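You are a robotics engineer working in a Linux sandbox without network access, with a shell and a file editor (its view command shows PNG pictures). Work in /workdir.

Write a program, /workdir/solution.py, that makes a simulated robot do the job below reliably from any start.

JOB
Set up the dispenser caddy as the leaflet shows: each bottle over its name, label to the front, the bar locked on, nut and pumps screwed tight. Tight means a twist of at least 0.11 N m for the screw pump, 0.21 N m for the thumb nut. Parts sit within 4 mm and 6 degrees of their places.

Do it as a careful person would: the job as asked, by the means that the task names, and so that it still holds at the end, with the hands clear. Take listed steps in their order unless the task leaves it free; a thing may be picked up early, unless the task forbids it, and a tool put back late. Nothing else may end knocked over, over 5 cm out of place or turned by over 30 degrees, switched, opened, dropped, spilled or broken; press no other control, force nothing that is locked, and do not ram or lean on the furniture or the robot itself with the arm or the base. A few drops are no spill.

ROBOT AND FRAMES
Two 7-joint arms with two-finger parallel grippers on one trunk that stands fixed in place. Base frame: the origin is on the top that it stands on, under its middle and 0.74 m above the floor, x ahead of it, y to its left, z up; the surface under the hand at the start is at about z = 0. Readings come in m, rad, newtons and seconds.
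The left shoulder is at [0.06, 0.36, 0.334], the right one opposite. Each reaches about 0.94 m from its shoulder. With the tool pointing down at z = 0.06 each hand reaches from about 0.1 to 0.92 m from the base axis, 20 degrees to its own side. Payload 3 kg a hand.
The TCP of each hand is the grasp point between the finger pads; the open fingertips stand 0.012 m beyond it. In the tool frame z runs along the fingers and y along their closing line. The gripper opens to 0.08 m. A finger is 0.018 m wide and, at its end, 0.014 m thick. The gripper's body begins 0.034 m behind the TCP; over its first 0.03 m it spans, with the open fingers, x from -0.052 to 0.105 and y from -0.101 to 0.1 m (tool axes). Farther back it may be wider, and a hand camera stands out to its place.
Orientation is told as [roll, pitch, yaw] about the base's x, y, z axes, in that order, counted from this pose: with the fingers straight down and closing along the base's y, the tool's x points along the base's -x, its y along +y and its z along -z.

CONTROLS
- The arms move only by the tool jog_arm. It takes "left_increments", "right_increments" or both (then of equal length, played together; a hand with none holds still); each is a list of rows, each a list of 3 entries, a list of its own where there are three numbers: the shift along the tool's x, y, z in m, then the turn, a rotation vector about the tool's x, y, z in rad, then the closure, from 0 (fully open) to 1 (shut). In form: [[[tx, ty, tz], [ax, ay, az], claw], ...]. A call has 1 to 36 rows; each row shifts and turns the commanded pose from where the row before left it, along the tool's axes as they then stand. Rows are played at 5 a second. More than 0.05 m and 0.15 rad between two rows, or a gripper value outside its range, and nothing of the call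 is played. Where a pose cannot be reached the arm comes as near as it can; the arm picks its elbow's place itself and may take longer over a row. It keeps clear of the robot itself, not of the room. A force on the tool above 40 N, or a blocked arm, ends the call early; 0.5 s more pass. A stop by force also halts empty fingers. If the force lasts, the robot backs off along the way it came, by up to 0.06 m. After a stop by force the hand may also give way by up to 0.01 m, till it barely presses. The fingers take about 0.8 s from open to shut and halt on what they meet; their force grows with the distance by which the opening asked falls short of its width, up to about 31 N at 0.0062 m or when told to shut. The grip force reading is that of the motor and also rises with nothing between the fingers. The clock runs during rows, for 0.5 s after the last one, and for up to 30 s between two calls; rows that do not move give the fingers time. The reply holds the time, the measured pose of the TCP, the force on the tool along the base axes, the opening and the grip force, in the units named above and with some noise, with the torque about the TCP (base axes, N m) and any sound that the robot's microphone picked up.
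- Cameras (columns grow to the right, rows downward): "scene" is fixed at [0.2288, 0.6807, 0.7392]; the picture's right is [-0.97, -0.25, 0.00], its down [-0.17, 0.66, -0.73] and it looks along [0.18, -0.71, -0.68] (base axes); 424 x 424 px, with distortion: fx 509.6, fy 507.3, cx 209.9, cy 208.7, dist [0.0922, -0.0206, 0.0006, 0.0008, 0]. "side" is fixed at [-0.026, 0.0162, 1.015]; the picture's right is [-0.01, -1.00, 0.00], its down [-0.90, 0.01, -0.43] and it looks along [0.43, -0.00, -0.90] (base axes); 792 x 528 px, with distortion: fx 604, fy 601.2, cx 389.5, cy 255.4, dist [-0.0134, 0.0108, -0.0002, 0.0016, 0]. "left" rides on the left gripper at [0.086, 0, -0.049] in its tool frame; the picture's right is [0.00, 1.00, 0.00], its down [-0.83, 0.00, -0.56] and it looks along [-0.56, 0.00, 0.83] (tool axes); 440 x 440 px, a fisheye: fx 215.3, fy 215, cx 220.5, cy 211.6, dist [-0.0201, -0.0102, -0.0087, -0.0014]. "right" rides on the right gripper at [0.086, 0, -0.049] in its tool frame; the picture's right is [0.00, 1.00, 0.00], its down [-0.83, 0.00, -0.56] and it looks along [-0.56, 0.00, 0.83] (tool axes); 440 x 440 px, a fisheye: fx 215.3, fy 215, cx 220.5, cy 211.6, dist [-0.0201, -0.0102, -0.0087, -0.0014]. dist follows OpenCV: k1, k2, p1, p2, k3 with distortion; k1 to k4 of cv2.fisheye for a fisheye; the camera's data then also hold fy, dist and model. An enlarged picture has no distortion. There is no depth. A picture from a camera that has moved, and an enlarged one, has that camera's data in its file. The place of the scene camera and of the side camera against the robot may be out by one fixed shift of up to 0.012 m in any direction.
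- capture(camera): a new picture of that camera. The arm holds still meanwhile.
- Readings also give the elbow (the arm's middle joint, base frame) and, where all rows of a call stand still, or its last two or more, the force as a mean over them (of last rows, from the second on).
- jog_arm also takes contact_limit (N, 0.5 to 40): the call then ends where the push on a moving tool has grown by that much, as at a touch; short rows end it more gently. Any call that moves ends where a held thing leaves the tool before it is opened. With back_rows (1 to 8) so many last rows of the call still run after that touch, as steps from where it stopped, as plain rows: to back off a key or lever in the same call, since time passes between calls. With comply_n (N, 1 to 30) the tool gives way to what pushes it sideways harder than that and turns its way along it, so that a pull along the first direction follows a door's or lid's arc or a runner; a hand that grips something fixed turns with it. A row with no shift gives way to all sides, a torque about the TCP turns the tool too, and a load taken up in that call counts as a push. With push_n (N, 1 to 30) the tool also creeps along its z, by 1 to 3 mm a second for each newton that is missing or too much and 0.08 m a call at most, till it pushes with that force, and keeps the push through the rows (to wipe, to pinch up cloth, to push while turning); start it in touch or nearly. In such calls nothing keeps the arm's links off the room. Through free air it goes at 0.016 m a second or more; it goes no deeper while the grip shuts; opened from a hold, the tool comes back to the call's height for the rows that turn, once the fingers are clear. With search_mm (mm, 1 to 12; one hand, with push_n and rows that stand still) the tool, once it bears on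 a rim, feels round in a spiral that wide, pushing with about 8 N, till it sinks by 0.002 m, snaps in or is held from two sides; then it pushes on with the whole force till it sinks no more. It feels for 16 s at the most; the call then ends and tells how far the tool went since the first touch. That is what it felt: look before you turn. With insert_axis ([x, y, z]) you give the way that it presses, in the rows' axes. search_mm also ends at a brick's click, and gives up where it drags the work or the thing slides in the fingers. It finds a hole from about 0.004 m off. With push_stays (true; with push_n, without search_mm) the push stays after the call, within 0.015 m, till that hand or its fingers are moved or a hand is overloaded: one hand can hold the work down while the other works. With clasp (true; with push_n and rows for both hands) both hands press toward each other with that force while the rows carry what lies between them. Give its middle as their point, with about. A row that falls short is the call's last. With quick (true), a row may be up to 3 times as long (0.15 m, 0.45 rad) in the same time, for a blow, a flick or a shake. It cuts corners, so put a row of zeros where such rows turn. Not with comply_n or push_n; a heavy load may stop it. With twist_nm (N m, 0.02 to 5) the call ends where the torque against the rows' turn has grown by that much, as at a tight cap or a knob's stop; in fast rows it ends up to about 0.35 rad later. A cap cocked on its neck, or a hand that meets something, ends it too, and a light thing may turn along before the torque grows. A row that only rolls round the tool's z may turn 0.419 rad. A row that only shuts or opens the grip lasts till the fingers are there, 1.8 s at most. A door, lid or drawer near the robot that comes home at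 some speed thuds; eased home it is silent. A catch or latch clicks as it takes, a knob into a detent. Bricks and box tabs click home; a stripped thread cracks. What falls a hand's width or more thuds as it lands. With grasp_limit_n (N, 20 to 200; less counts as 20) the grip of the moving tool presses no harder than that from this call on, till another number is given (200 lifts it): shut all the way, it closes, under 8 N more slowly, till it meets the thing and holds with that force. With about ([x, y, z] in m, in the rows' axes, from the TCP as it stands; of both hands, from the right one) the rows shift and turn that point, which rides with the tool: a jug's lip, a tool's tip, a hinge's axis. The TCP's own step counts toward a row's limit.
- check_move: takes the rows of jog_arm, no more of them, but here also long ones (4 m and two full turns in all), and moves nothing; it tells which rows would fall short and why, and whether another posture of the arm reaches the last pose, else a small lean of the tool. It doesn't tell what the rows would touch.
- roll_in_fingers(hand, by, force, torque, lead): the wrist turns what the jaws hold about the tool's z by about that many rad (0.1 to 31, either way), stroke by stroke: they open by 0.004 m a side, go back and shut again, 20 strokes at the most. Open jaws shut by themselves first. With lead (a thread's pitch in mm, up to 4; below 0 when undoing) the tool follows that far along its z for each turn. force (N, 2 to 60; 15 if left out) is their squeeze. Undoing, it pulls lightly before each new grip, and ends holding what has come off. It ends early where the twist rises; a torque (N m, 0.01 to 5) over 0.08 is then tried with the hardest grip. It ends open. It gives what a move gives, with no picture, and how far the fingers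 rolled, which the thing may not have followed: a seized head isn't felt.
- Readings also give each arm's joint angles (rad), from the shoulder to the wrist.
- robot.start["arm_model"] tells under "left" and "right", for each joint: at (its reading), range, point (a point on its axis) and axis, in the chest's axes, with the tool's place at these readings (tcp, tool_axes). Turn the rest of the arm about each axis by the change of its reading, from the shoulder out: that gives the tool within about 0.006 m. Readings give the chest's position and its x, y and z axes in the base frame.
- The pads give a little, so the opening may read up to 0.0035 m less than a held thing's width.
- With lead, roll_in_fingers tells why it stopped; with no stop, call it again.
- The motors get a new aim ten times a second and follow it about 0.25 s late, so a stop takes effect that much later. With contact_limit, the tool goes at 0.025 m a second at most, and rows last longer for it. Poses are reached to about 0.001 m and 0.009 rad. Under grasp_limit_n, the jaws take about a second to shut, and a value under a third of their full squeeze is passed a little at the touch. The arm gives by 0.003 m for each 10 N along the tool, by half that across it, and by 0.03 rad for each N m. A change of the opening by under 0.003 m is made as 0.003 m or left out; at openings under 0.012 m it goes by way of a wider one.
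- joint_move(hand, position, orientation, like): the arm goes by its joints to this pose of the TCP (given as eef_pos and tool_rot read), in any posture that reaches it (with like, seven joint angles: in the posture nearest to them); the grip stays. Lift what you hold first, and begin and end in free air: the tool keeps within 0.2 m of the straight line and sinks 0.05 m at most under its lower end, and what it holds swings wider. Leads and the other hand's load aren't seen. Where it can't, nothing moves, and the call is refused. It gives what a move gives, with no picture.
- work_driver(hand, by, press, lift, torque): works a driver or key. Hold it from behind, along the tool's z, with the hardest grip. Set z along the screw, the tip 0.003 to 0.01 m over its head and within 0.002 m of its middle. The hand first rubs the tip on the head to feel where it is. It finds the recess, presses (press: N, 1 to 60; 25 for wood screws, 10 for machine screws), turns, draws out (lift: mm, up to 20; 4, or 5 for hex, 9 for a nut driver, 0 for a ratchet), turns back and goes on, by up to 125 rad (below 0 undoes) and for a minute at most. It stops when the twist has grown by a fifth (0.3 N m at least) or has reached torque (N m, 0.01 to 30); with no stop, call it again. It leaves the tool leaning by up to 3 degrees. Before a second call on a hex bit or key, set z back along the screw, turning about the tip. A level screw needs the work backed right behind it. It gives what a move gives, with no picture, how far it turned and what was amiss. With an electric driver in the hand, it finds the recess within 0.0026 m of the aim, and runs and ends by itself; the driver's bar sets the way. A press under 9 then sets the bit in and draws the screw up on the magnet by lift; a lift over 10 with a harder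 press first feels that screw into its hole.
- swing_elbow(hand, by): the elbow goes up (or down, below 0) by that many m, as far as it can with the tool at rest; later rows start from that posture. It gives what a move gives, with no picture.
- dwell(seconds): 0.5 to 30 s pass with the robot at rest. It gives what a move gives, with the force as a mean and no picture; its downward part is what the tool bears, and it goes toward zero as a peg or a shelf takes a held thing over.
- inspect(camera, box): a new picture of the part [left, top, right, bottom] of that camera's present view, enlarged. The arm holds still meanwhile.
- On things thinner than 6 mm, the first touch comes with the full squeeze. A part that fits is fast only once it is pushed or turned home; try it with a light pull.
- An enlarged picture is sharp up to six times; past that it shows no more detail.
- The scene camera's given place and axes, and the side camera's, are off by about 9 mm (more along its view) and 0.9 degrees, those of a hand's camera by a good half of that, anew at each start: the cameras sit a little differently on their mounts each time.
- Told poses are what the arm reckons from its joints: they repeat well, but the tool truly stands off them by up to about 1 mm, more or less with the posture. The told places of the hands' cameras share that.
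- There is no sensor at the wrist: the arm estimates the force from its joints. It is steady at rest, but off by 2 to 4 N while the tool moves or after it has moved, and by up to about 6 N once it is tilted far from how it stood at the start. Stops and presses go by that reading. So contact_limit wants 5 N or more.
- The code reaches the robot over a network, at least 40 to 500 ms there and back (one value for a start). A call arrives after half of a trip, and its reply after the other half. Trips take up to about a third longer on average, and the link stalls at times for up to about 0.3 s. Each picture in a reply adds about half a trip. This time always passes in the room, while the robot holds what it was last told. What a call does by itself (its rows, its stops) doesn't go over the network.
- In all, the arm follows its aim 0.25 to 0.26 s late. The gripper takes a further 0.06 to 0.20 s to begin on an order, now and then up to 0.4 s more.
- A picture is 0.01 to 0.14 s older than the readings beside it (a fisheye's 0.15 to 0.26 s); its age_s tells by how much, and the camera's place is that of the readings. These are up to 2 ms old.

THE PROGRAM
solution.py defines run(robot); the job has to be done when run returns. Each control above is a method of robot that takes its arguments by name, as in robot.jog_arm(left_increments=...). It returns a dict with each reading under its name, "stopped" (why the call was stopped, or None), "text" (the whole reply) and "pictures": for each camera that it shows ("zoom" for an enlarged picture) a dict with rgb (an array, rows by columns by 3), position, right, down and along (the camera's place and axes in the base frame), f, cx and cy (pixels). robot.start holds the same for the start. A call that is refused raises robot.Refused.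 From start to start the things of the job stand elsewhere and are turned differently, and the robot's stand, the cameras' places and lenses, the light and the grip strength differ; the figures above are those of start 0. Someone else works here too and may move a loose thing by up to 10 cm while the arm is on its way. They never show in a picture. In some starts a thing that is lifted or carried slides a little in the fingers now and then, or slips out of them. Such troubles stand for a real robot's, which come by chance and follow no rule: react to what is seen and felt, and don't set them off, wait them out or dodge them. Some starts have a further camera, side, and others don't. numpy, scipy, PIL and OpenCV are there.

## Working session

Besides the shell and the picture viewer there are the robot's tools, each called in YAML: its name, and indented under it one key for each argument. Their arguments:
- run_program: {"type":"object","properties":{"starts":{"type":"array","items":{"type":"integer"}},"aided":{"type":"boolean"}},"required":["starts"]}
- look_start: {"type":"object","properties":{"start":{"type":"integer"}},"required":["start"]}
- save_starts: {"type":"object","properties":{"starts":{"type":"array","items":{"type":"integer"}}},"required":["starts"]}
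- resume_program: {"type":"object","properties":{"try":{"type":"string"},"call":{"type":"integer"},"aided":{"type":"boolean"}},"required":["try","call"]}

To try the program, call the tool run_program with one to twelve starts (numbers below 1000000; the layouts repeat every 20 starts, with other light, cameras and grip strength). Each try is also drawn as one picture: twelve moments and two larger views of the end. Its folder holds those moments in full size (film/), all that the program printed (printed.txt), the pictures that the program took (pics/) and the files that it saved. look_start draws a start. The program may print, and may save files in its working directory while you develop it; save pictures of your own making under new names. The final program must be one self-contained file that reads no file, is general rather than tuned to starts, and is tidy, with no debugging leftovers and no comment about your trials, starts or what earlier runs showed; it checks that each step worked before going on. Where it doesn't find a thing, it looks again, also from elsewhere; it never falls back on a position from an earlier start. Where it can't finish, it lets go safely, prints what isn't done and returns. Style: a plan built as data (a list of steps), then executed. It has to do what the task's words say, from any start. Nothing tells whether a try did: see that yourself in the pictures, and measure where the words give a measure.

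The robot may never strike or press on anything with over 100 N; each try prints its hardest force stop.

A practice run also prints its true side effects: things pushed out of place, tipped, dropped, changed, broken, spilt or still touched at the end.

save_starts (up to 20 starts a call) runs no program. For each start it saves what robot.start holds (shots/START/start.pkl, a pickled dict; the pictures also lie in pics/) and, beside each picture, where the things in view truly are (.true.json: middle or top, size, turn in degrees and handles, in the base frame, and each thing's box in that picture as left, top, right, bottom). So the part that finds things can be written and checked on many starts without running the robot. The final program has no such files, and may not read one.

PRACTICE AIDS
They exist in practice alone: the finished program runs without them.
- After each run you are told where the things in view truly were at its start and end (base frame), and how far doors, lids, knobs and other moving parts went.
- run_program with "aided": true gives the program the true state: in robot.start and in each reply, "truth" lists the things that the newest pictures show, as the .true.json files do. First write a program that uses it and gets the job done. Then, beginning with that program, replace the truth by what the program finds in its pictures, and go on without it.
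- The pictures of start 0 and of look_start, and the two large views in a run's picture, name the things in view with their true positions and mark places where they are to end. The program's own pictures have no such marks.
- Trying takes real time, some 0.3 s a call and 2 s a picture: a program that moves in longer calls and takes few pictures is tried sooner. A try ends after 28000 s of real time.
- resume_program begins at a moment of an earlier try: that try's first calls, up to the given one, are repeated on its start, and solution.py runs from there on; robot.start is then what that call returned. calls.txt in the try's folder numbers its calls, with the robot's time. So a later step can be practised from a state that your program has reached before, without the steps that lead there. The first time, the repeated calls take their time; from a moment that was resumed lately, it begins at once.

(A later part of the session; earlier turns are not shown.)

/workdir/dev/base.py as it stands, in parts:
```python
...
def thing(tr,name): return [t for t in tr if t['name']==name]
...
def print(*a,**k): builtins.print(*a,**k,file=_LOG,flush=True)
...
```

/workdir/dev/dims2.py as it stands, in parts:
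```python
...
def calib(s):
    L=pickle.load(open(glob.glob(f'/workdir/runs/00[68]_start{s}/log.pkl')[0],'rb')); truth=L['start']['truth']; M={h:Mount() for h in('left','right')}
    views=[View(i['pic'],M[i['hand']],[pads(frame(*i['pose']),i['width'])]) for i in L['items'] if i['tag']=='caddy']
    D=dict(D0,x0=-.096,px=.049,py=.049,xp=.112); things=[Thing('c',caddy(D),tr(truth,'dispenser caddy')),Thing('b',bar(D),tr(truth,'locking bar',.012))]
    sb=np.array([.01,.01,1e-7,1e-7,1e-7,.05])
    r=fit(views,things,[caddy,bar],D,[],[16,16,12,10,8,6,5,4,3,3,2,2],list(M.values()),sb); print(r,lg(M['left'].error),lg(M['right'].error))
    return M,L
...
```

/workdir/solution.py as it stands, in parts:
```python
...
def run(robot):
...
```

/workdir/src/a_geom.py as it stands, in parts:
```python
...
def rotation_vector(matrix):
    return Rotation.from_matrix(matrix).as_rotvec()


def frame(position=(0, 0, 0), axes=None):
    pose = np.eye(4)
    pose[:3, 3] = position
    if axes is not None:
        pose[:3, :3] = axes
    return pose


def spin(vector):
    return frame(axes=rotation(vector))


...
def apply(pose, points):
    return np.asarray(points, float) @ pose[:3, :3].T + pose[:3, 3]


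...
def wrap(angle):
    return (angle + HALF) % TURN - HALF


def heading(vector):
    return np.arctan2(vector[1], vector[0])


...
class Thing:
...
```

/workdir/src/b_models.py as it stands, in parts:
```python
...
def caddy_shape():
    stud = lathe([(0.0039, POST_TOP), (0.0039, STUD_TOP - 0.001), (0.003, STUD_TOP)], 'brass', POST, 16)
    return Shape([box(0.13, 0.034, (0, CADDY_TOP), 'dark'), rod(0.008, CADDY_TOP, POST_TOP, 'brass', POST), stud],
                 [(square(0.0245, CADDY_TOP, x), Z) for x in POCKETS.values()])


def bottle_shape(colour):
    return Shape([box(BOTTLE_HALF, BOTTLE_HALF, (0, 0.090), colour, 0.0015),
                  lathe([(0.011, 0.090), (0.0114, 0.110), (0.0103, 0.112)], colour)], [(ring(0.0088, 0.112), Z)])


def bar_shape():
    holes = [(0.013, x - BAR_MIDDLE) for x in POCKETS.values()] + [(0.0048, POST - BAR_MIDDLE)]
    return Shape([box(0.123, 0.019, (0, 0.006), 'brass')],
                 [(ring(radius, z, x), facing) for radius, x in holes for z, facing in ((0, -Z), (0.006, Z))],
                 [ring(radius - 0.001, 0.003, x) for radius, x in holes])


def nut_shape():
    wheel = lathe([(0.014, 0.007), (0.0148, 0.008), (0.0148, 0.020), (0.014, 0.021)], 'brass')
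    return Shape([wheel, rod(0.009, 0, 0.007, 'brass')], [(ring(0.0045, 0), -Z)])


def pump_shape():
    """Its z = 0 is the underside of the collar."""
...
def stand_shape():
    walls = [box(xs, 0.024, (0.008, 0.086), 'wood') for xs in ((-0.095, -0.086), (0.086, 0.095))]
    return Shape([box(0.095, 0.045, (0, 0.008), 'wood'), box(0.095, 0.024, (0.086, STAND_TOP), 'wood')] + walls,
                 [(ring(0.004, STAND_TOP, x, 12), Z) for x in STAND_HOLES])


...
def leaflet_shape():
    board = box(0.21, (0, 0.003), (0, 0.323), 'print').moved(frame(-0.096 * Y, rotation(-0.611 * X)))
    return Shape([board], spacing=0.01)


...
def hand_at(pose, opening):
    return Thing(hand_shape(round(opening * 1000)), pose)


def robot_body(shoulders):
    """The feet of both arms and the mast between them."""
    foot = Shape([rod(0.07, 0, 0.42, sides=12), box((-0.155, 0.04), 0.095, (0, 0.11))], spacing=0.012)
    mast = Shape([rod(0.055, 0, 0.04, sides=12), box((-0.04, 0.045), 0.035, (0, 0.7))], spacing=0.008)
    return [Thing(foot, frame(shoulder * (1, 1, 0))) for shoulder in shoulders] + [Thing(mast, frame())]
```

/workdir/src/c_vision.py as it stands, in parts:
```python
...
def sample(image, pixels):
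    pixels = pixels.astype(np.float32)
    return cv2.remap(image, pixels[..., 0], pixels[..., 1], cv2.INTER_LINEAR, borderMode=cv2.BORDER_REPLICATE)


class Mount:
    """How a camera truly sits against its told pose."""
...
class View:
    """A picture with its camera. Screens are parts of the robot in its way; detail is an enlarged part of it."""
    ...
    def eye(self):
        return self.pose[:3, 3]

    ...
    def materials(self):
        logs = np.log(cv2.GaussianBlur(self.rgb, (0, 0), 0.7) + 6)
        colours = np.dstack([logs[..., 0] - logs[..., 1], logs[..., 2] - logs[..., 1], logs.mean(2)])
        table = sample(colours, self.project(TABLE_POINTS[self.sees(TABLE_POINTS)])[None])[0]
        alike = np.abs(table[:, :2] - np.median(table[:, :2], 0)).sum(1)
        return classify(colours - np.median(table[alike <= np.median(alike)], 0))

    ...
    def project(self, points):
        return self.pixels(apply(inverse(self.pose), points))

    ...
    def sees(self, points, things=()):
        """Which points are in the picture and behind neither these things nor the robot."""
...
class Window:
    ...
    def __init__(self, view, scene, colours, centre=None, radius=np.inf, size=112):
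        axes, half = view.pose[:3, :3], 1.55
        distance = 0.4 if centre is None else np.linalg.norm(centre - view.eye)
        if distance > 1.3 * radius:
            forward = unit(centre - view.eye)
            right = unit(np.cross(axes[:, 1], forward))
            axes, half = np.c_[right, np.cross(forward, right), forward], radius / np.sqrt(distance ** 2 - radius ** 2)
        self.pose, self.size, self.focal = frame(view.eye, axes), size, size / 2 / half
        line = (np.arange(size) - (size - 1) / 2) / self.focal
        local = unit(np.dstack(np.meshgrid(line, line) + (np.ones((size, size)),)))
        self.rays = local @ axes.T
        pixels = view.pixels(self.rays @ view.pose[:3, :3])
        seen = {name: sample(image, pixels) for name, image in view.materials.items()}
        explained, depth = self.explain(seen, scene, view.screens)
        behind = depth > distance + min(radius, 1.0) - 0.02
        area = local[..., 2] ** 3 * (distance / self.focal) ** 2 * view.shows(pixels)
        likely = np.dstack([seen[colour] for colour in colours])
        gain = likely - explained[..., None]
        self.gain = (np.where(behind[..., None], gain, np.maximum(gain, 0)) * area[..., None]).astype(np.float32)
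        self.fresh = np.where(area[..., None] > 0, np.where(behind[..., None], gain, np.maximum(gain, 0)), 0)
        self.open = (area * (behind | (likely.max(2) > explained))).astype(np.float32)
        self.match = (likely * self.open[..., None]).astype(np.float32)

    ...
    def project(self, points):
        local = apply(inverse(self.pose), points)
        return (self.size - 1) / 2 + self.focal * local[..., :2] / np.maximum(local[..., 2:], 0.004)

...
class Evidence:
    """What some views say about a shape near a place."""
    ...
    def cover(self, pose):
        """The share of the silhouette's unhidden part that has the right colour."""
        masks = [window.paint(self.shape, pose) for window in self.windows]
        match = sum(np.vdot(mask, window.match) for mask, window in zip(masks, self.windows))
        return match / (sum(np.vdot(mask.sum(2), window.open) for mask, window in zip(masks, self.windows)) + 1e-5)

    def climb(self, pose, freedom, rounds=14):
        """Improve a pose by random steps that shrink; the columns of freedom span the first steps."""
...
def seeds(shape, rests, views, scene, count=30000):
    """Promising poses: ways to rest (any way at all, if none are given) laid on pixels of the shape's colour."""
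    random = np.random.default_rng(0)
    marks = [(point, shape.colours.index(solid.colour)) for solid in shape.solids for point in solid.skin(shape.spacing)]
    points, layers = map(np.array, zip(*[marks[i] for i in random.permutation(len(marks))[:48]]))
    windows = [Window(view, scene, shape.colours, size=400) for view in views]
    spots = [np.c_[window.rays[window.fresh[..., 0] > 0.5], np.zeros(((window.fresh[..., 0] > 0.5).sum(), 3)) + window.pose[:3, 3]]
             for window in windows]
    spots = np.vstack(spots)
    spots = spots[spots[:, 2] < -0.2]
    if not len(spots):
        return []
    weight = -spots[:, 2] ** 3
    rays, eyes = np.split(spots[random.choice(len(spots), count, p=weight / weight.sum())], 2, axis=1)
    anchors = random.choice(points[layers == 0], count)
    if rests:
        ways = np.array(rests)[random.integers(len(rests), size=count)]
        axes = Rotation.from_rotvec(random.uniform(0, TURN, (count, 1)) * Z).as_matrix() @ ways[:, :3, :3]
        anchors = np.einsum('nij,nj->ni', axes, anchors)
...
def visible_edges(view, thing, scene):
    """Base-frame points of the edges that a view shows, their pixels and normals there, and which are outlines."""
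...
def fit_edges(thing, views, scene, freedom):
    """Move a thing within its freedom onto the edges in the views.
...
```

```bash
cd /workdir && python3 - <<'EOF'
s=open('src/c_vision.py').read()
s=s.replace("""        self.gain = (np.where(behind[..., None], gain, np.maximum(gain, 0)) * area[..., None]).astype(np.float32)
        self.fresh = np.where(area[..., None] > 0, np.where(behind[..., None], gain, np.maximum(gain, 0)), 0)
""","""        self.fresh = np.where(behind[..., None], gain, np.maximum(gain, 0)) * (area[..., None] > 0)
        self.gain = (self.fresh * area[..., None]).astype(np.float32)
""")
s=s.replace("""    spots = [np.c_[window.rays[window.fresh[..., 0] > 0.5], np.zeros(((window.fresh[..., 0] > 0.5).sum(), 3)) + window.pose[:3, 3]]
             for window in windows]
    spots = np.vstack(spots)
    spots = spots[spots[:, 2] < -0.2]
""","""    spots = [window.rays[(window.fresh[..., 0] > 0.5) & (window.rays[..., 2] < -0.2)] for window in windows]
    spots = np.vstack([np.c_[rays, np.tile(view.eye, (len(rays), 1))] for rays, view in zip(spots, views)])
""")
open('src/c_vision.py','w').write(s)
EOF
cat > src/d_find.py <<'EOF'
# ---------------------------------------------------------- finding things


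def freedom(shift, turn, axes=np.eye(3)):
    """How far a thing may be off along and about some axes; a single number counts for all three."""
    return np.kron(np.eye(2), axes) * np.r_[np.ones(3) * shift, np.ones(3) * turn]


RESTING = freedom((0.005, 0.005, 0.0003), (0.002, 0.002, 0.12))
LOOSE = freedom(0.005, 0.15)


@dataclass
class Scene:
    """The things known so far, and where the table ends at the walls."""
    things: list = field(default_factory=list)
    right: float = -0.8
    back: float = 0.9

    def without(self, *things):
        return Scene([thing for thing in self.things if thing not in things], self.right, self.back)

    def on_table(self, points):
        x, y = points[..., 0], points[..., 1]
        return (x > -0.04) & (x < self.back) & (y > self.right) & (y < 0.76)

    def find_walls(self, views):
        xs, ys = np.arange(0.2, 0.9, 0.004), np.arange(0.7, -0.8, -0.004)
        grid = np.dstack(np.meshgrid(xs, ys, 0, indexing='ij'))
        table, looks = np.zeros((2,) + grid.shape[:2])
        for view in views:
            seen = view.sees(grid.reshape(-1, 3), self.things).reshape(looks.shape)
            table += seen * sample(view.materials['table'], view.project(grid))
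            looks += seen

        def end(places, table, looks):
            return places[np.argmax(np.cumsum(table - 0.35 * looks))]
        self.right = end(ys, table[xs < 0.6].sum(0), looks[xs < 0.6].sum(0))
        self.back = end(xs, table[:, ys > self.right].sum(1), looks[:, ys > self.right].sum(1))


def settle(thing, views, scene, play):
    """Fit a thing that is about where it is thought to be; returns how well it then matches, from 0 to 1."""
    evidence = Evidence(thing.shape, thing.middle, views, scene)
    thing.pose = evidence.climb(thing.pose, play)[1]
    outline = fit_edges(thing, views, scene, play)[0]
    return evidence.cover(thing.pose), outline


def best_pose(shape, poses, views, scene, play, rounds=14):
    """The score and pose that the most promising of some poses climb to."""
    evidence, rated = [], []
    for pose in poses:
        middle = apply(pose, shape.middle)
        near = [item for item in evidence if np.linalg.norm(item.centre - middle) < 0.02]
        if not near and len(evidence) < 6:
            evidence.append(Evidence(shape, middle, views, scene, 0.045))
            near = evidence[-1:]
        if near:
            rated.append((near[0].score(pose), pose, near[0]))
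    for keep, effort in ((12, rounds // 3), (3, rounds)):
        rated = [item.climb(pose, play, effort) + (item,) for _, pose, item in sorted(rated, key=lambda r: -r[0])[:keep]]
    return max(rated, key=lambda r: r[0], default=(0.0, None))[:2]


EOF
cat > dev/lib.py <<'EOF'
import sys,glob,pickle,time,os
for _f in sorted(glob.glob('/workdir/src/[a-z]_*.py')): exec(compile(open(_f).read(),_f,'exec'))
np.set_printoptions(precision=2,suppress=True,linewidth=200)
def draw(view,things,scene=None,sc=2,col=(0,0,255)):
    im=cv2.resize(view.rgb[:,:,::-1].astype(np.uint8),None,fx=sc,fy=sc,interpolation=cv2.INTER_CUBIC)
    for t in things:
        P,U,N,O=visible_edges(view,t,(scene or Scene(list(things))).without(t))
        for u,o in zip(U,O): cv2.circle(im,tuple(np.round(((u+.5)*sc-.5)*8).astype(int)),5,col if o else (255,0,0),-1,cv2.LINE_AA,3)
    return im
def grid(ims,cols):
    ims=list(ims); ims+=[ims[0]*0]*(-len(ims)%cols); return np.vstack([np.hstack(ims[i:i+cols]) for i in range(0,len(ims),cols)])
lg=lambda T:np.r_[T[:3,3]*1e3,rotation_vector(T[:3,:3])*1e3]
EOF
cat > dev/t1.py <<'EOF'
from lib import *
import subprocess
if not os.path.exists('mounts.pkl'):
    subprocess.run([sys.executable,'-c',"from dims2 import *\npickle.dump({s:{h:m.error for h,m in calib(s)[0].items()} for s in (0,2,4,7,8,10,14,15,16,17,19)},open('mounts.pkl','wb'))"])
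MT=pickle.load(open('mounts.pkl','rb'))
def lying(roll): return frame(0.0146*Z)@spin(QUARTER*X)@spin(roll*Z)
K={'leaflet':(leaflet_shape(),[np.eye(4)]),'dispenser caddy':(caddy_shape(),[np.eye(4)]),'pump stand':(stand_shape(),[np.eye(4)])}
for n,c in (('shampoo','brown'),('conditioner','green'),('body wash','white')): K[n+' bottle']=(bottle_shape(c),[np.eye(4),frame(.023*Z)@spin(QUARTER*X)])
K['locking bar']=(bar_shape(),[frame(.012*Z),np.eye(4)])
K['screw pump']=(pump_shape(),[frame(.094*Z),lying(1.17),lying(-1.17)])
K['thumb nut']=(nut_shape(),[np.eye(4)])
for s in map(int,sys.argv[1:]):
    L=pickle.load(open(glob.glob(f'/workdir/runs/00[68]_start{s}/log.pkl')[0],'rb')); M={h:Mount() for h in('left','right')}
    views=[View(i['pic'],M[i['hand']],[hand_at(frame(*i['pose']),i['width'])]) for i in L['items'] if i['tag']=='survey']
    sc=Scene(robot_body(np.array([(.06,.36,.334),(.06,-.36,.334)]))); sc.find_walls(views); print('start',s,'walls',round(sc.right,3),round(sc.back,3))
    for name in list(K)[:-1]+['screw pump']*2+['thumb nut']:
        if name=='pump stand':
            for h in M: M[h].error=MT[s][h]
        shape,rests=K[name]; t0=time.time(); S=seeds(shape,rests,views,sc); t1=time.time()
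        score,pose=best_pose(shape,S,views,sc,RESTING); t2=time.time()
        if pose is None: print(name,'none'); continue
        t=Thing(shape,pose); q=settle(t,views,sc,RESTING); sc.things.append(t)
        tt=min([x for x in L['start']['truth'] if x['name']==name],key=lambda x:np.linalg.norm(x['centre']-t.middle),default=None)
        print(f'  {name:18s} {score*1e4:6.1f}',np.array(q),(t.middle-tt['centre'])*1e3 if tt else '', round(np.degrees(wrap(heading(t.pose[:3,0])-np.radians(tt['yaw']))),1) if tt else '',f'{t1-t0:.1f} {t2-t1:.1f} {time.time()-t2:.1f}')
    cv2.imwrite(f'/workdir/v/s{s}.png',grid([draw(v,sc.things,sc) for v in views[:2]],2))
EOF
cd dev && time python3 t1.py 2
```

```text
0.31601010262966156 [-1.15  5.64 -6.83 14.85  3.49  7.01] [ -0.34   0.79   2.16 -17.98   3.9   -1.19]
0.21467278897762299 [-3.89 -2.04 -1.53  9.11 12.77 -5.25] [ 2.01  2.   -5.02  9.87 -5.44  9.67]
0.24761540442705154 [-6.22 -1.67  3.05  6.96 -3.87  0.93] [ 4.32 -0.45 -2.19 10.38  3.18 -1.39]
0.3492705076932907 [-3.83  3.06 11.55 28.49  5.52  9.44] [ -1.35  -4.18   3.91 -25.62   8.76   4.55]
0.29294103384017944 [ 1.53 -0.68  3.5   1.69 -4.28 -7.3 ] [ 12.07   9.64   6.62  46.64 -26.45 -21.62]
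0.19561322033405304 [-0.29 -2.05 -2.19 11.22  1.18  1.75] [-0.74  1.93  1.65 10.18 -2.07 -2.02]
0.28286074846982956 [-0.04 -3.73 -5.29 -5.85  0.46 -1.06] [  1.91  -0.93 -11.02   0.24  -2.12  -2.1 ]
0.26927731931209564 [ 3.76 -1.    0.38 -0.62  1.81  3.52] [ 4.38 -2.15 -7.26 -1.92  0.45 -7.53]
0.2881181687116623 [-2.24  0.31  2.18  0.73  6.31  6.86] [ 0.5   2.61 -4.78 12.23  4.12  1.29]
0.3121431916952133 [-7.65  2.7   5.98 18.36 10.    8.46] [ 1.17  0.34  2.99 16.8   8.43  8.93]
0.26774200797080994 [  0.72   2.47  -0.27  12.49 -10.17  -8.35] [-2.56  5.13 -2.46  8.31 -3.84  0.59]Traceback (most recent call last):
  File "/workdir/dev/t1.py", line 15, in <module>
    sc=Scene(robot_body(np.array([(.06,.36,.334),(.06,-.36,.334)]))); sc.find_walls(views); print('start',s,'walls',round(sc.right,3),round(sc.back,3))
                                                                      ~~~~~~~~~~~~~^^^^^^^
  File "/workdir/src/d_find.py", line 33, in find_walls
    table += seen * sample(view.materials['table'], view.project(grid))
                           ^^^^^^^^^^^^^^
    val = self.func(instance)
  File "/workdir/src/c_vision.py", line 74, in materials
    table = sample(colours, self.project(TABLE_POINTS[self.sees(TABLE_POINTS)])[None])[0]
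            ~~~~~~^^^^^^^^^^^^^^^^^^^^^^^^^^^^^^^^^^^^^^^^^^^^^^^^^^^^^^^^^^^^^^^^^^^^
  File "/workdir/src/c_vision.py", line 35, in sample
    return cv2.remap(image, pixels[..., 0], pixels[..., 1], cv2.INTER_LINEAR, borderMode=cv2.BORDER_REPLICATE)
           ~~~~~~~~~^^^^^^^^^^^^^^^^^^^^^^^^^^^^^^^^^^^^^^^^^^^^^^^^^^^^^^^^^^^^^^^^^^^^^^^^^^^^^^^^^^^^^^^^^^
cv2.error: OpenCV(4.12.0) /io/opencv/modules/imgproc/src/imgwarp.cpp:1703: error: (-215:Assertion failed) !_map1.empty() in function 'remap'


real	0m6.675s
user	0m12.543s
sys	0m0.274s
```

```bash
cd /workdir && ls -la . src dev && wc -l src/* dev/*.py
```

```text
.:
total 56
drwxr-xr-x 10 agent agent 4096 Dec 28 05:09 .
drwxr-xr-x 22 root  root  4096 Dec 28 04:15 ..
drwxr-xr-x  3 agent agent 4096 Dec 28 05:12 dev
-rw-r--r--  1 agent agent  672 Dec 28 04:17 dump.py
drwxr-xr-x  2 agent agent 4096 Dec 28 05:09 old
drwxr-xr-x  2 agent agent 4096 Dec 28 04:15 pics
drwxr-xr-x 31 agent agent 4096 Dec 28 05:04 runs
drwxr-xr-x 22 agent agent 4096 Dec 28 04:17 shots
-rw-r--r--  1 agent agent 1056 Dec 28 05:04 solution.py
drwxr-xr-x  2 agent agent 4096 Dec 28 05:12 src
drwxr-xr-x  3 agent agent 4096 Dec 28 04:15 start0
drwxr-xr-x  2 agent agent 4096 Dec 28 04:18 v

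dev:
total 64
drwxr-xr-x  3 agent agent 4096 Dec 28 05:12 .
drwxr-xr-x 10 agent agent 4096 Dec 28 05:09 ..
drwxr-xr-x  2 agent agent 4096 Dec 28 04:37 __pycache__
-rw-r--r--  1 agent agent 5488 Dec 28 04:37 base.py
-rw-r--r--  1 agent agent 2074 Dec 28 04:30 cls.py
-rw-r--r--  1 agent agent 2248 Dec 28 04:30 col.py
-rw-r--r--  1 agent agent 5014 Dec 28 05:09 dims.py
-rw-r--r--  1 agent agent 2149 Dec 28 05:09 dims2.py
-rw-r--r--  1 agent agent  932 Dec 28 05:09 dims3.py
-rw-r--r--  1 agent agent  803 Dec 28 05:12 lib.py
-rw-r--r--  1 agent agent  588 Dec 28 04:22 mont.py
-rw-r--r--  1 agent agent  457 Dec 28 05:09 mount14.pkl
-rw-r--r--  1 agent agent 3763 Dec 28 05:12 mounts.pkl
-rw-r--r--  1 agent agent 2145 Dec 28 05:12 t1.py

src:
total 48
drwxr-xr-x  2 agent agent  4096 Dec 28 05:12 .
drwxr-xr-x 10 agent agent  4096 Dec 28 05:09 ..
-rw-r--r--  1 agent agent  8880 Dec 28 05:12 a_geom.py
-rw-r--r--  1 agent agent  4403 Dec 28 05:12 b_models.py
-rw-r--r--  1 agent agent 15913 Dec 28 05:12 c_vision.py
-rw-r--r--  1 agent agent  2783 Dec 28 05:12 d_find.py
  241 src/a_geom.py
   93 src/b_models.py
  293 src/c_vision.py
   65 src/d_find.py
   95 dev/base.py
   36 dev/cls.py
   35 dev/col.py
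   70 dev/dims.py
   23 dev/dims2.py
    9 dev/dims3.py
   12 dev/lib.py
   11 dev/mont.py
   25 dev/t1.py
 1008 total
```

```bash
cd /workdir && cat src/a_geom.py src/b_models.py
```

```text
"""Set up the dispenser caddy: bottles, locking bar, thumb nut and pumps.

The hand cameras find each thing by its coloured silhouette and then place it by its edges.
The job is a list of steps (PLAN, at the end); every step is checked before the next begins.
Lengths are in metres, angles in radians, poses are 4 x 4 matrices.
"""
import itertools
from dataclasses import dataclass, field
from functools import cached_property, lru_cache

import cv2
import numpy as np
from scipy.optimize import least_squares
from scipy.spatial import ConvexHull
from scipy.spatial.transform import Rotation

# ------------------------------------------------------------------- poses

X, Y, Z = np.eye(3)
TURN = 2 * np.pi
HALF, QUARTER = TURN / 2, TURN / 4


def rotation(vector):
    return cv2.Rodrigues(np.array(vector, float))[0]


def rotation_vector(matrix):
    return Rotation.from_matrix(matrix).as_rotvec()


def frame(position=(0, 0, 0), axes=None):
    pose = np.eye(4)
    pose[:3, 3] = position
    if axes is not None:
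        pose[:3, :3] = axes
    return pose


def spin(vector):
    return frame(axes=rotation(vector))


def standing(position, yaw):
    return frame(position, rotation(yaw * Z))


def inverse(pose):
    return frame(-pose[:3, :3].T @ pose[:3, 3], pose[:3, :3].T)


def apply(pose, points):
    return np.asarray(points, float) @ pose[:3, :3].T + pose[:3, 3]


def shifted(pose, offset):
    return frame(pose[:3, 3] + offset, pose[:3, :3])


def nudged(pose, step, pivot):
    """The pose turned by step[3:] about a pivot and shifted by step[:3], in base axes."""
    turn = rotation(step[3:])
    return frame(pivot + turn @ (pose[:3, 3] - pivot) + step[:3], turn @ pose[:3, :3])


def step_between(a, b, pivot):
    """The step that nudges pose a into pose b."""
    change = b @ inverse(a)
    return np.r_[apply(change, pivot) - pivot, rotation_vector(change[:3, :3])]


def separation(a, b):
    """Distance and angle between two poses."""
    step = step_between(a, b, a[:3, 3])
    return np.linalg.norm(step[:3]), np.linalg.norm(step[3:])


def between(a, b, length, angle):
    """Poses on the straight way from a (left out) to b, at most this length and angle apart."""
    step = step_between(a, b, a[:3, 3])
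    count = int(max(np.linalg.norm(step[:3]) / length, np.linalg.norm(step[3:]) / angle)) + 1
    return [nudged(a, step * (i + 1) / count, a[:3, 3]) for i in range(count)]


def along_path(poses, length, angle):
    return [pose for a, b in zip(poses, poses[1:]) for pose in between(a, b, length, angle)]


def wrap(angle):
    return (angle + HALF) % TURN - HALF


def heading(vector):
    return np.arctan2(vector[1], vector[0])


def compass(angle):
    return np.array([np.cos(angle), np.sin(angle), 0.0])


def angles(count):
    return np.arange(count) * TURN / count


def tilt_of(pose):
    return np.arccos(np.clip(pose[2, 2], -1, 1))


def unit(vector):
    return vector / (np.linalg.norm(vector, axis=-1, keepdims=True) + 1e-12)


# ------------------------------------------------------------------ shapes


def edge_samples(a, b, one_face, other_face):
    """Rows of point, direction and the normals of the two faces, about every 3 mm of an edge."""
    count = int(np.linalg.norm(b - a) / 0.003 + 0.6) or 1
    share = (np.arange(count)[:, None] + 0.5) / count
    return np.hstack([a + share * (b - a), np.tile(np.r_[unit(b - a), one_face, other_face], (count, 1))])


class Solid:
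    """A convex body: the hull of some corners."""

    def __init__(self, corners, colour=None):
        self.corners, self.colour = np.array(corners, float), colour
        self.hull = ConvexHull(self.corners)
        planes = np.unique(self.hull.equations.round(6) + 0.0, axis=0)
        self.normals, self.offsets = planes[:, :3], planes[:, 3]
        self.middle = self.corners.mean(0)
        self.radius = np.linalg.norm(self.corners - self.middle, axis=1).max()

    def moved(self, pose):
        return Solid(apply(pose, self.corners), self.colour)

    def distance(self, points):
        """At most the true distance of each point; below zero inside."""
        return (points @ self.normals.T + self.offsets).max(-1)

    def entry(self, eye, rays, margin):
        """How far each unit ray runs until it enters the body, grown by a margin."""
        depth = np.full(len(rays), np.inf)
        towards = self.middle - eye
        near = np.flatnonzero(towards @ towards - (rays @ towards) ** 2 < (self.radius + 2 * abs(margin)) ** 2)
        rate = rays[near] @ self.normals.T + 1e-12
        crossing = (margin - self.normals @ eye - self.offsets) / rate
        enter = np.where(rate < 0, crossing, -np.inf).max(1)
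        leave = np.where(rate > 0, crossing, np.inf).min(1)
        depth[near] = np.where((enter < leave) & (leave > 0), enter, np.inf)
        return depth

    def edges(self):
        normals = self.hull.equations[:, :3]
        for face, (corners, neighbours) in enumerate(zip(self.hull.simplices, self.hull.neighbors)):
            for k, other in enumerate(neighbours):
                if other > face and normals[face] @ normals[other] < 0.9999:
                    yield edge_samples(*self.corners[np.delete(corners, k)], normals[face], normals[other])

    def skin(self, spacing):
        points = []
        for triangle in self.corners[self.hull.simplices]:
            count = int(np.linalg.norm(triangle - triangle[[1, 2, 0]], axis=1).max() / spacing) + 1
            i, j = np.triu_indices(count + 1)
            points.append(np.c_[i, j - i, count - j] / count @ triangle)
        points = np.vstack([self.corners] + points)
        return points[np.unique((points / spacing).round(), axis=0, return_index=True)[1]]


def box(xs, ys, zs, colour=None, bevel=0.0):
    """A cuboid; each extent is a pair, or a single number for a half width."""
    low, high = np.array([extent if np.ndim(extent) else (-extent, extent) for extent in (xs, ys, zs)]).T
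    signs = np.array(list(itertools.product((-1, 1), repeat=3)))
    corners = [(low + high) / 2 + signs * ((high - low) / 2 - bevel * (1 - axis)) for axis in np.eye(3)]
    return Solid(np.unique(np.vstack(corners), axis=0), colour)


def ring(radius, z, x=0.0, sides=24):
    return np.array([(x, 0, z) + radius * compass(angle) for angle in angles(sides)])


def lathe(profile, colour=None, x=0.0, sides=24):
    """A round body about an upright axis, from pairs of radius and height."""
    return Solid(np.vstack([ring(radius, z, x, sides) for radius, z in profile]), colour)


def rod(radius, bottom, top, colour=None, x=0.0, sides=24):
    return lathe([(radius, bottom), (radius, top)], colour, x, sides)


class Shape:
    """Solids, the rims of their openings (corners and facing) and holes that one can see through."""

    def __init__(self, solids, rims=(), holes=(), spacing=0.004):
        self.solids, self.rims, self.holes, self.spacing = list(solids), list(rims), list(holes), spacing
        self.corners = np.vstack([solid.corners for solid in self.solids])
        self.low, self.high = self.corners.min(0), self.corners.max(0)
        self.middle = (self.low + self.high) / 2
        self.radius = np.linalg.norm(self.corners - self.middle, axis=1).max()
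        self.colours = list(dict.fromkeys(solid.colour for solid in self.solids))

    @cached_property
    def skin(self):
        return np.vstack([solid.skin(self.spacing) for solid in self.solids])

    @cached_property
    def edge_table(self):
        rims = [edge_samples(corners[i - 1], corners[i], facing, 0 * Z)
                for corners, facing in self.rims for i in range(len(corners))]
        return np.vstack(rims + [edge for solid in self.solids for edge in solid.edges()])

    def distance(self, points):
        return np.min([solid.distance(points) for solid in self.solids], 0)

    def entry(self, eye, rays, margin):
        return np.min([solid.entry(eye, rays, margin) for solid in self.solids], 0)

    def edges(self, eye):
        """Points and directions of the edges that an eye sees, and which of them are outlines."""
        points, along, one_face, other_face = np.split(self.edge_table, 4, axis=1)
        one, other = [np.sum((eye - points) * face, 1) > 0 for face in (one_face, other_face)]
        outline = one != other
        index = np.flatnonzero(outline | one & (np.sum(one_face * other_face, 1) < 0.85))
        depth = np.linalg.norm(points[index] - eye, axis=1)
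        index = index[self.entry(eye, unit(points[index] - eye), -0.0002) > depth]
        return points[index], along[index], outline[index]


@dataclass(eq=False)
class Thing:
    shape: Shape
    pose: np.ndarray = None

    @property
    def middle(self):
        return apply(self.pose, self.shape.middle)

    def entry(self, eye, rays, margin):
        return self.shape.entry(apply(inverse(self.pose), eye), rays @ self.pose[:3, :3], margin)


# ------------------------------------------------------------------ models
# Each thing stands on its own z = 0; x runs along the caddy towards the post, -y is the front.

POCKETS = {'shampoo': -0.096, 'conditioner': -0.026, 'body wash': 0.044}
POST = 0.112
POCKET_FLOOR, CADDY_TOP, POST_TOP, BAR_TOP, STUD_TOP = 0.008, 0.024, 0.098, 0.104, 0.118
BAR_MIDDLE = 0.003
COLLAR_TIGHT, COLLAR_LOOSE, NECK_TOP = 0.108, 0.114, 0.120
TUBE = 0.078
STAND_HOLES, STAND_TOP = (-0.065, 0.0, 0.065), 0.094
LABEL = ((-0.017, 0.017), (0.029, 0.066))
BOTTLE_HALF = 0.023


def square(half, z, x):
    return np.array([(x + i * half, j * half, z) for i, j in ((-1, -1), (1, -1), (1, 1), (-1, 1))])


def caddy_shape():
    stud = lathe([(0.0039, POST_TOP), (0.0039, STUD_TOP - 0.001), (0.003, STUD_TOP)], 'brass', POST, 16)
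    return Shape([box(0.13, 0.034, (0, CADDY_TOP), 'dark'), rod(0.008, CADDY_TOP, POST_TOP, 'brass', POST), stud],
                 [(square(0.0245, CADDY_TOP, x), Z) for x in POCKETS.values()])


def bottle_shape(colour):
    return Shape([box(BOTTLE_HALF, BOTTLE_HALF, (0, 0.090), colour, 0.0015),
                  lathe([(0.011, 0.090), (0.0114, 0.110), (0.0103, 0.112)], colour)], [(ring(0.0088, 0.112), Z)])


def bar_shape():
    holes = [(0.013, x - BAR_MIDDLE) for x in POCKETS.values()] + [(0.0048, POST - BAR_MIDDLE)]
    return Shape([box(0.123, 0.019, (0, 0.006), 'brass')],
                 [(ring(radius, z, x), facing) for radius, x in holes for z, facing in ((0, -Z), (0.006, Z))],
                 [ring(radius - 0.001, 0.003, x) for radius, x in holes])


def nut_shape():
    wheel = lathe([(0.014, 0.007), (0.0148, 0.008), (0.0148, 0.020), (0.014, 0.021)], 'brass')
    return Shape([wheel, rod(0.009, 0, 0.007, 'brass')], [(ring(0.0045, 0), -Z)])


def pump_shape():
    """Its z = 0 is the underside of the collar."""
    collar = lathe([(0.0146, 0), (0.0146, 0.0192), (0.0138, 0.020)], 'brass')
    head = lathe([(0.0085, 0.029), (0.0097, 0.0305), (0.0097, 0.0395), (0.0082, 0.041)], 'brass')
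    spout = rod(0.0034, 0.008, 0.0305, 'brass', sides=12).moved(frame(0.0365 * Z, rotation(QUARTER * X)))
    nozzle = rod(0.003, 0.029, 0.0375, 'brass', sides=12).moved(frame(-0.030 * Y))
    return Shape([collar, rod(0.004, 0.020, 0.029, 'brass', sides=12), head, spout, nozzle,
                  rod(0.0025, -TUBE, 0, 'white', sides=12)], spacing=0.003)


def stand_shape():
    walls = [box(xs, 0.024, (0.008, 0.086), 'wood') for xs in ((-0.095, -0.086), (0.086, 0.095))]
    return Shape([box(0.095, 0.045, (0, 0.008), 'wood'), box(0.095, 0.024, (0.086, STAND_TOP), 'wood')] + walls,
                 [(ring(0.004, STAND_TOP, x, 12), Z) for x in STAND_HOLES])


def rest_shape():
    ends = [box(xs, 0.026, (0, 0.012), 'wood') for xs in ((-0.0745, -0.0665), (0.0665, 0.0745))]
    return Shape([box(0.0665, 0.004, (0, 0.012), 'wood')] + ends)


def leaflet_shape():
    board = box(0.21, (0, 0.003), (0, 0.323), 'print').moved(frame(-0.096 * Y, rotation(-0.611 * X)))
    return Shape([board], spacing=0.01)


@lru_cache(None)
def hand_shape(millimetres):
    """The gripper at an opening, in the tool's frame."""
    solids = [box(0.021, 0.101, (-0.055, -0.034)), box(0.032, 0.103, (-0.108, -0.048)),
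              box((-0.052, -0.03), 0.03, (-0.092, -0.046)), box((0.074, 0.106), 0.015, (-0.078, -0.04)),
              box((0.03, 0.09), 0.009, (-0.13, -0.066)), rod(0.052, -0.26, -0.105, sides=12)]
    for side in (-1, 1):
        def slab(half, inner, outer, z):
            return [(x, side * (millimetres / 2000 + y), z) for x in (-half, half) for y in (inner, outer)]
        solids += [Solid(slab(0.009, 0, 0.014, 0.012) + slab(0.009, 0, 0.015, -0.007)),
                   Solid(slab(0.0095, 0.007, 0.016, -0.004) + slab(0.0105, 0.017, 0.032, -0.022)),
                   Solid(slab(0.0105, 0.011, 0.032, -0.022) + slab(0.0105, 0.011, 0.034, -0.036))]
    return Shape(solids)


def hand_at(pose, opening):
    return Thing(hand_shape(round(opening * 1000)), pose)


def robot_body(shoulders):
    """The feet of both arms and the mast between them."""
    foot = Shape([rod(0.07, 0, 0.42, sides=12), box((-0.155, 0.04), 0.095, (0, 0.11))], spacing=0.012)
    mast = Shape([rod(0.055, 0, 0.04, sides=12), box((-0.04, 0.045), 0.035, (0, 0.7))], spacing=0.008)
    return [Thing(foot, frame(shoulder * (1, 1, 0))) for shoulder in shoulders] + [Thing(mast, frame())]
```

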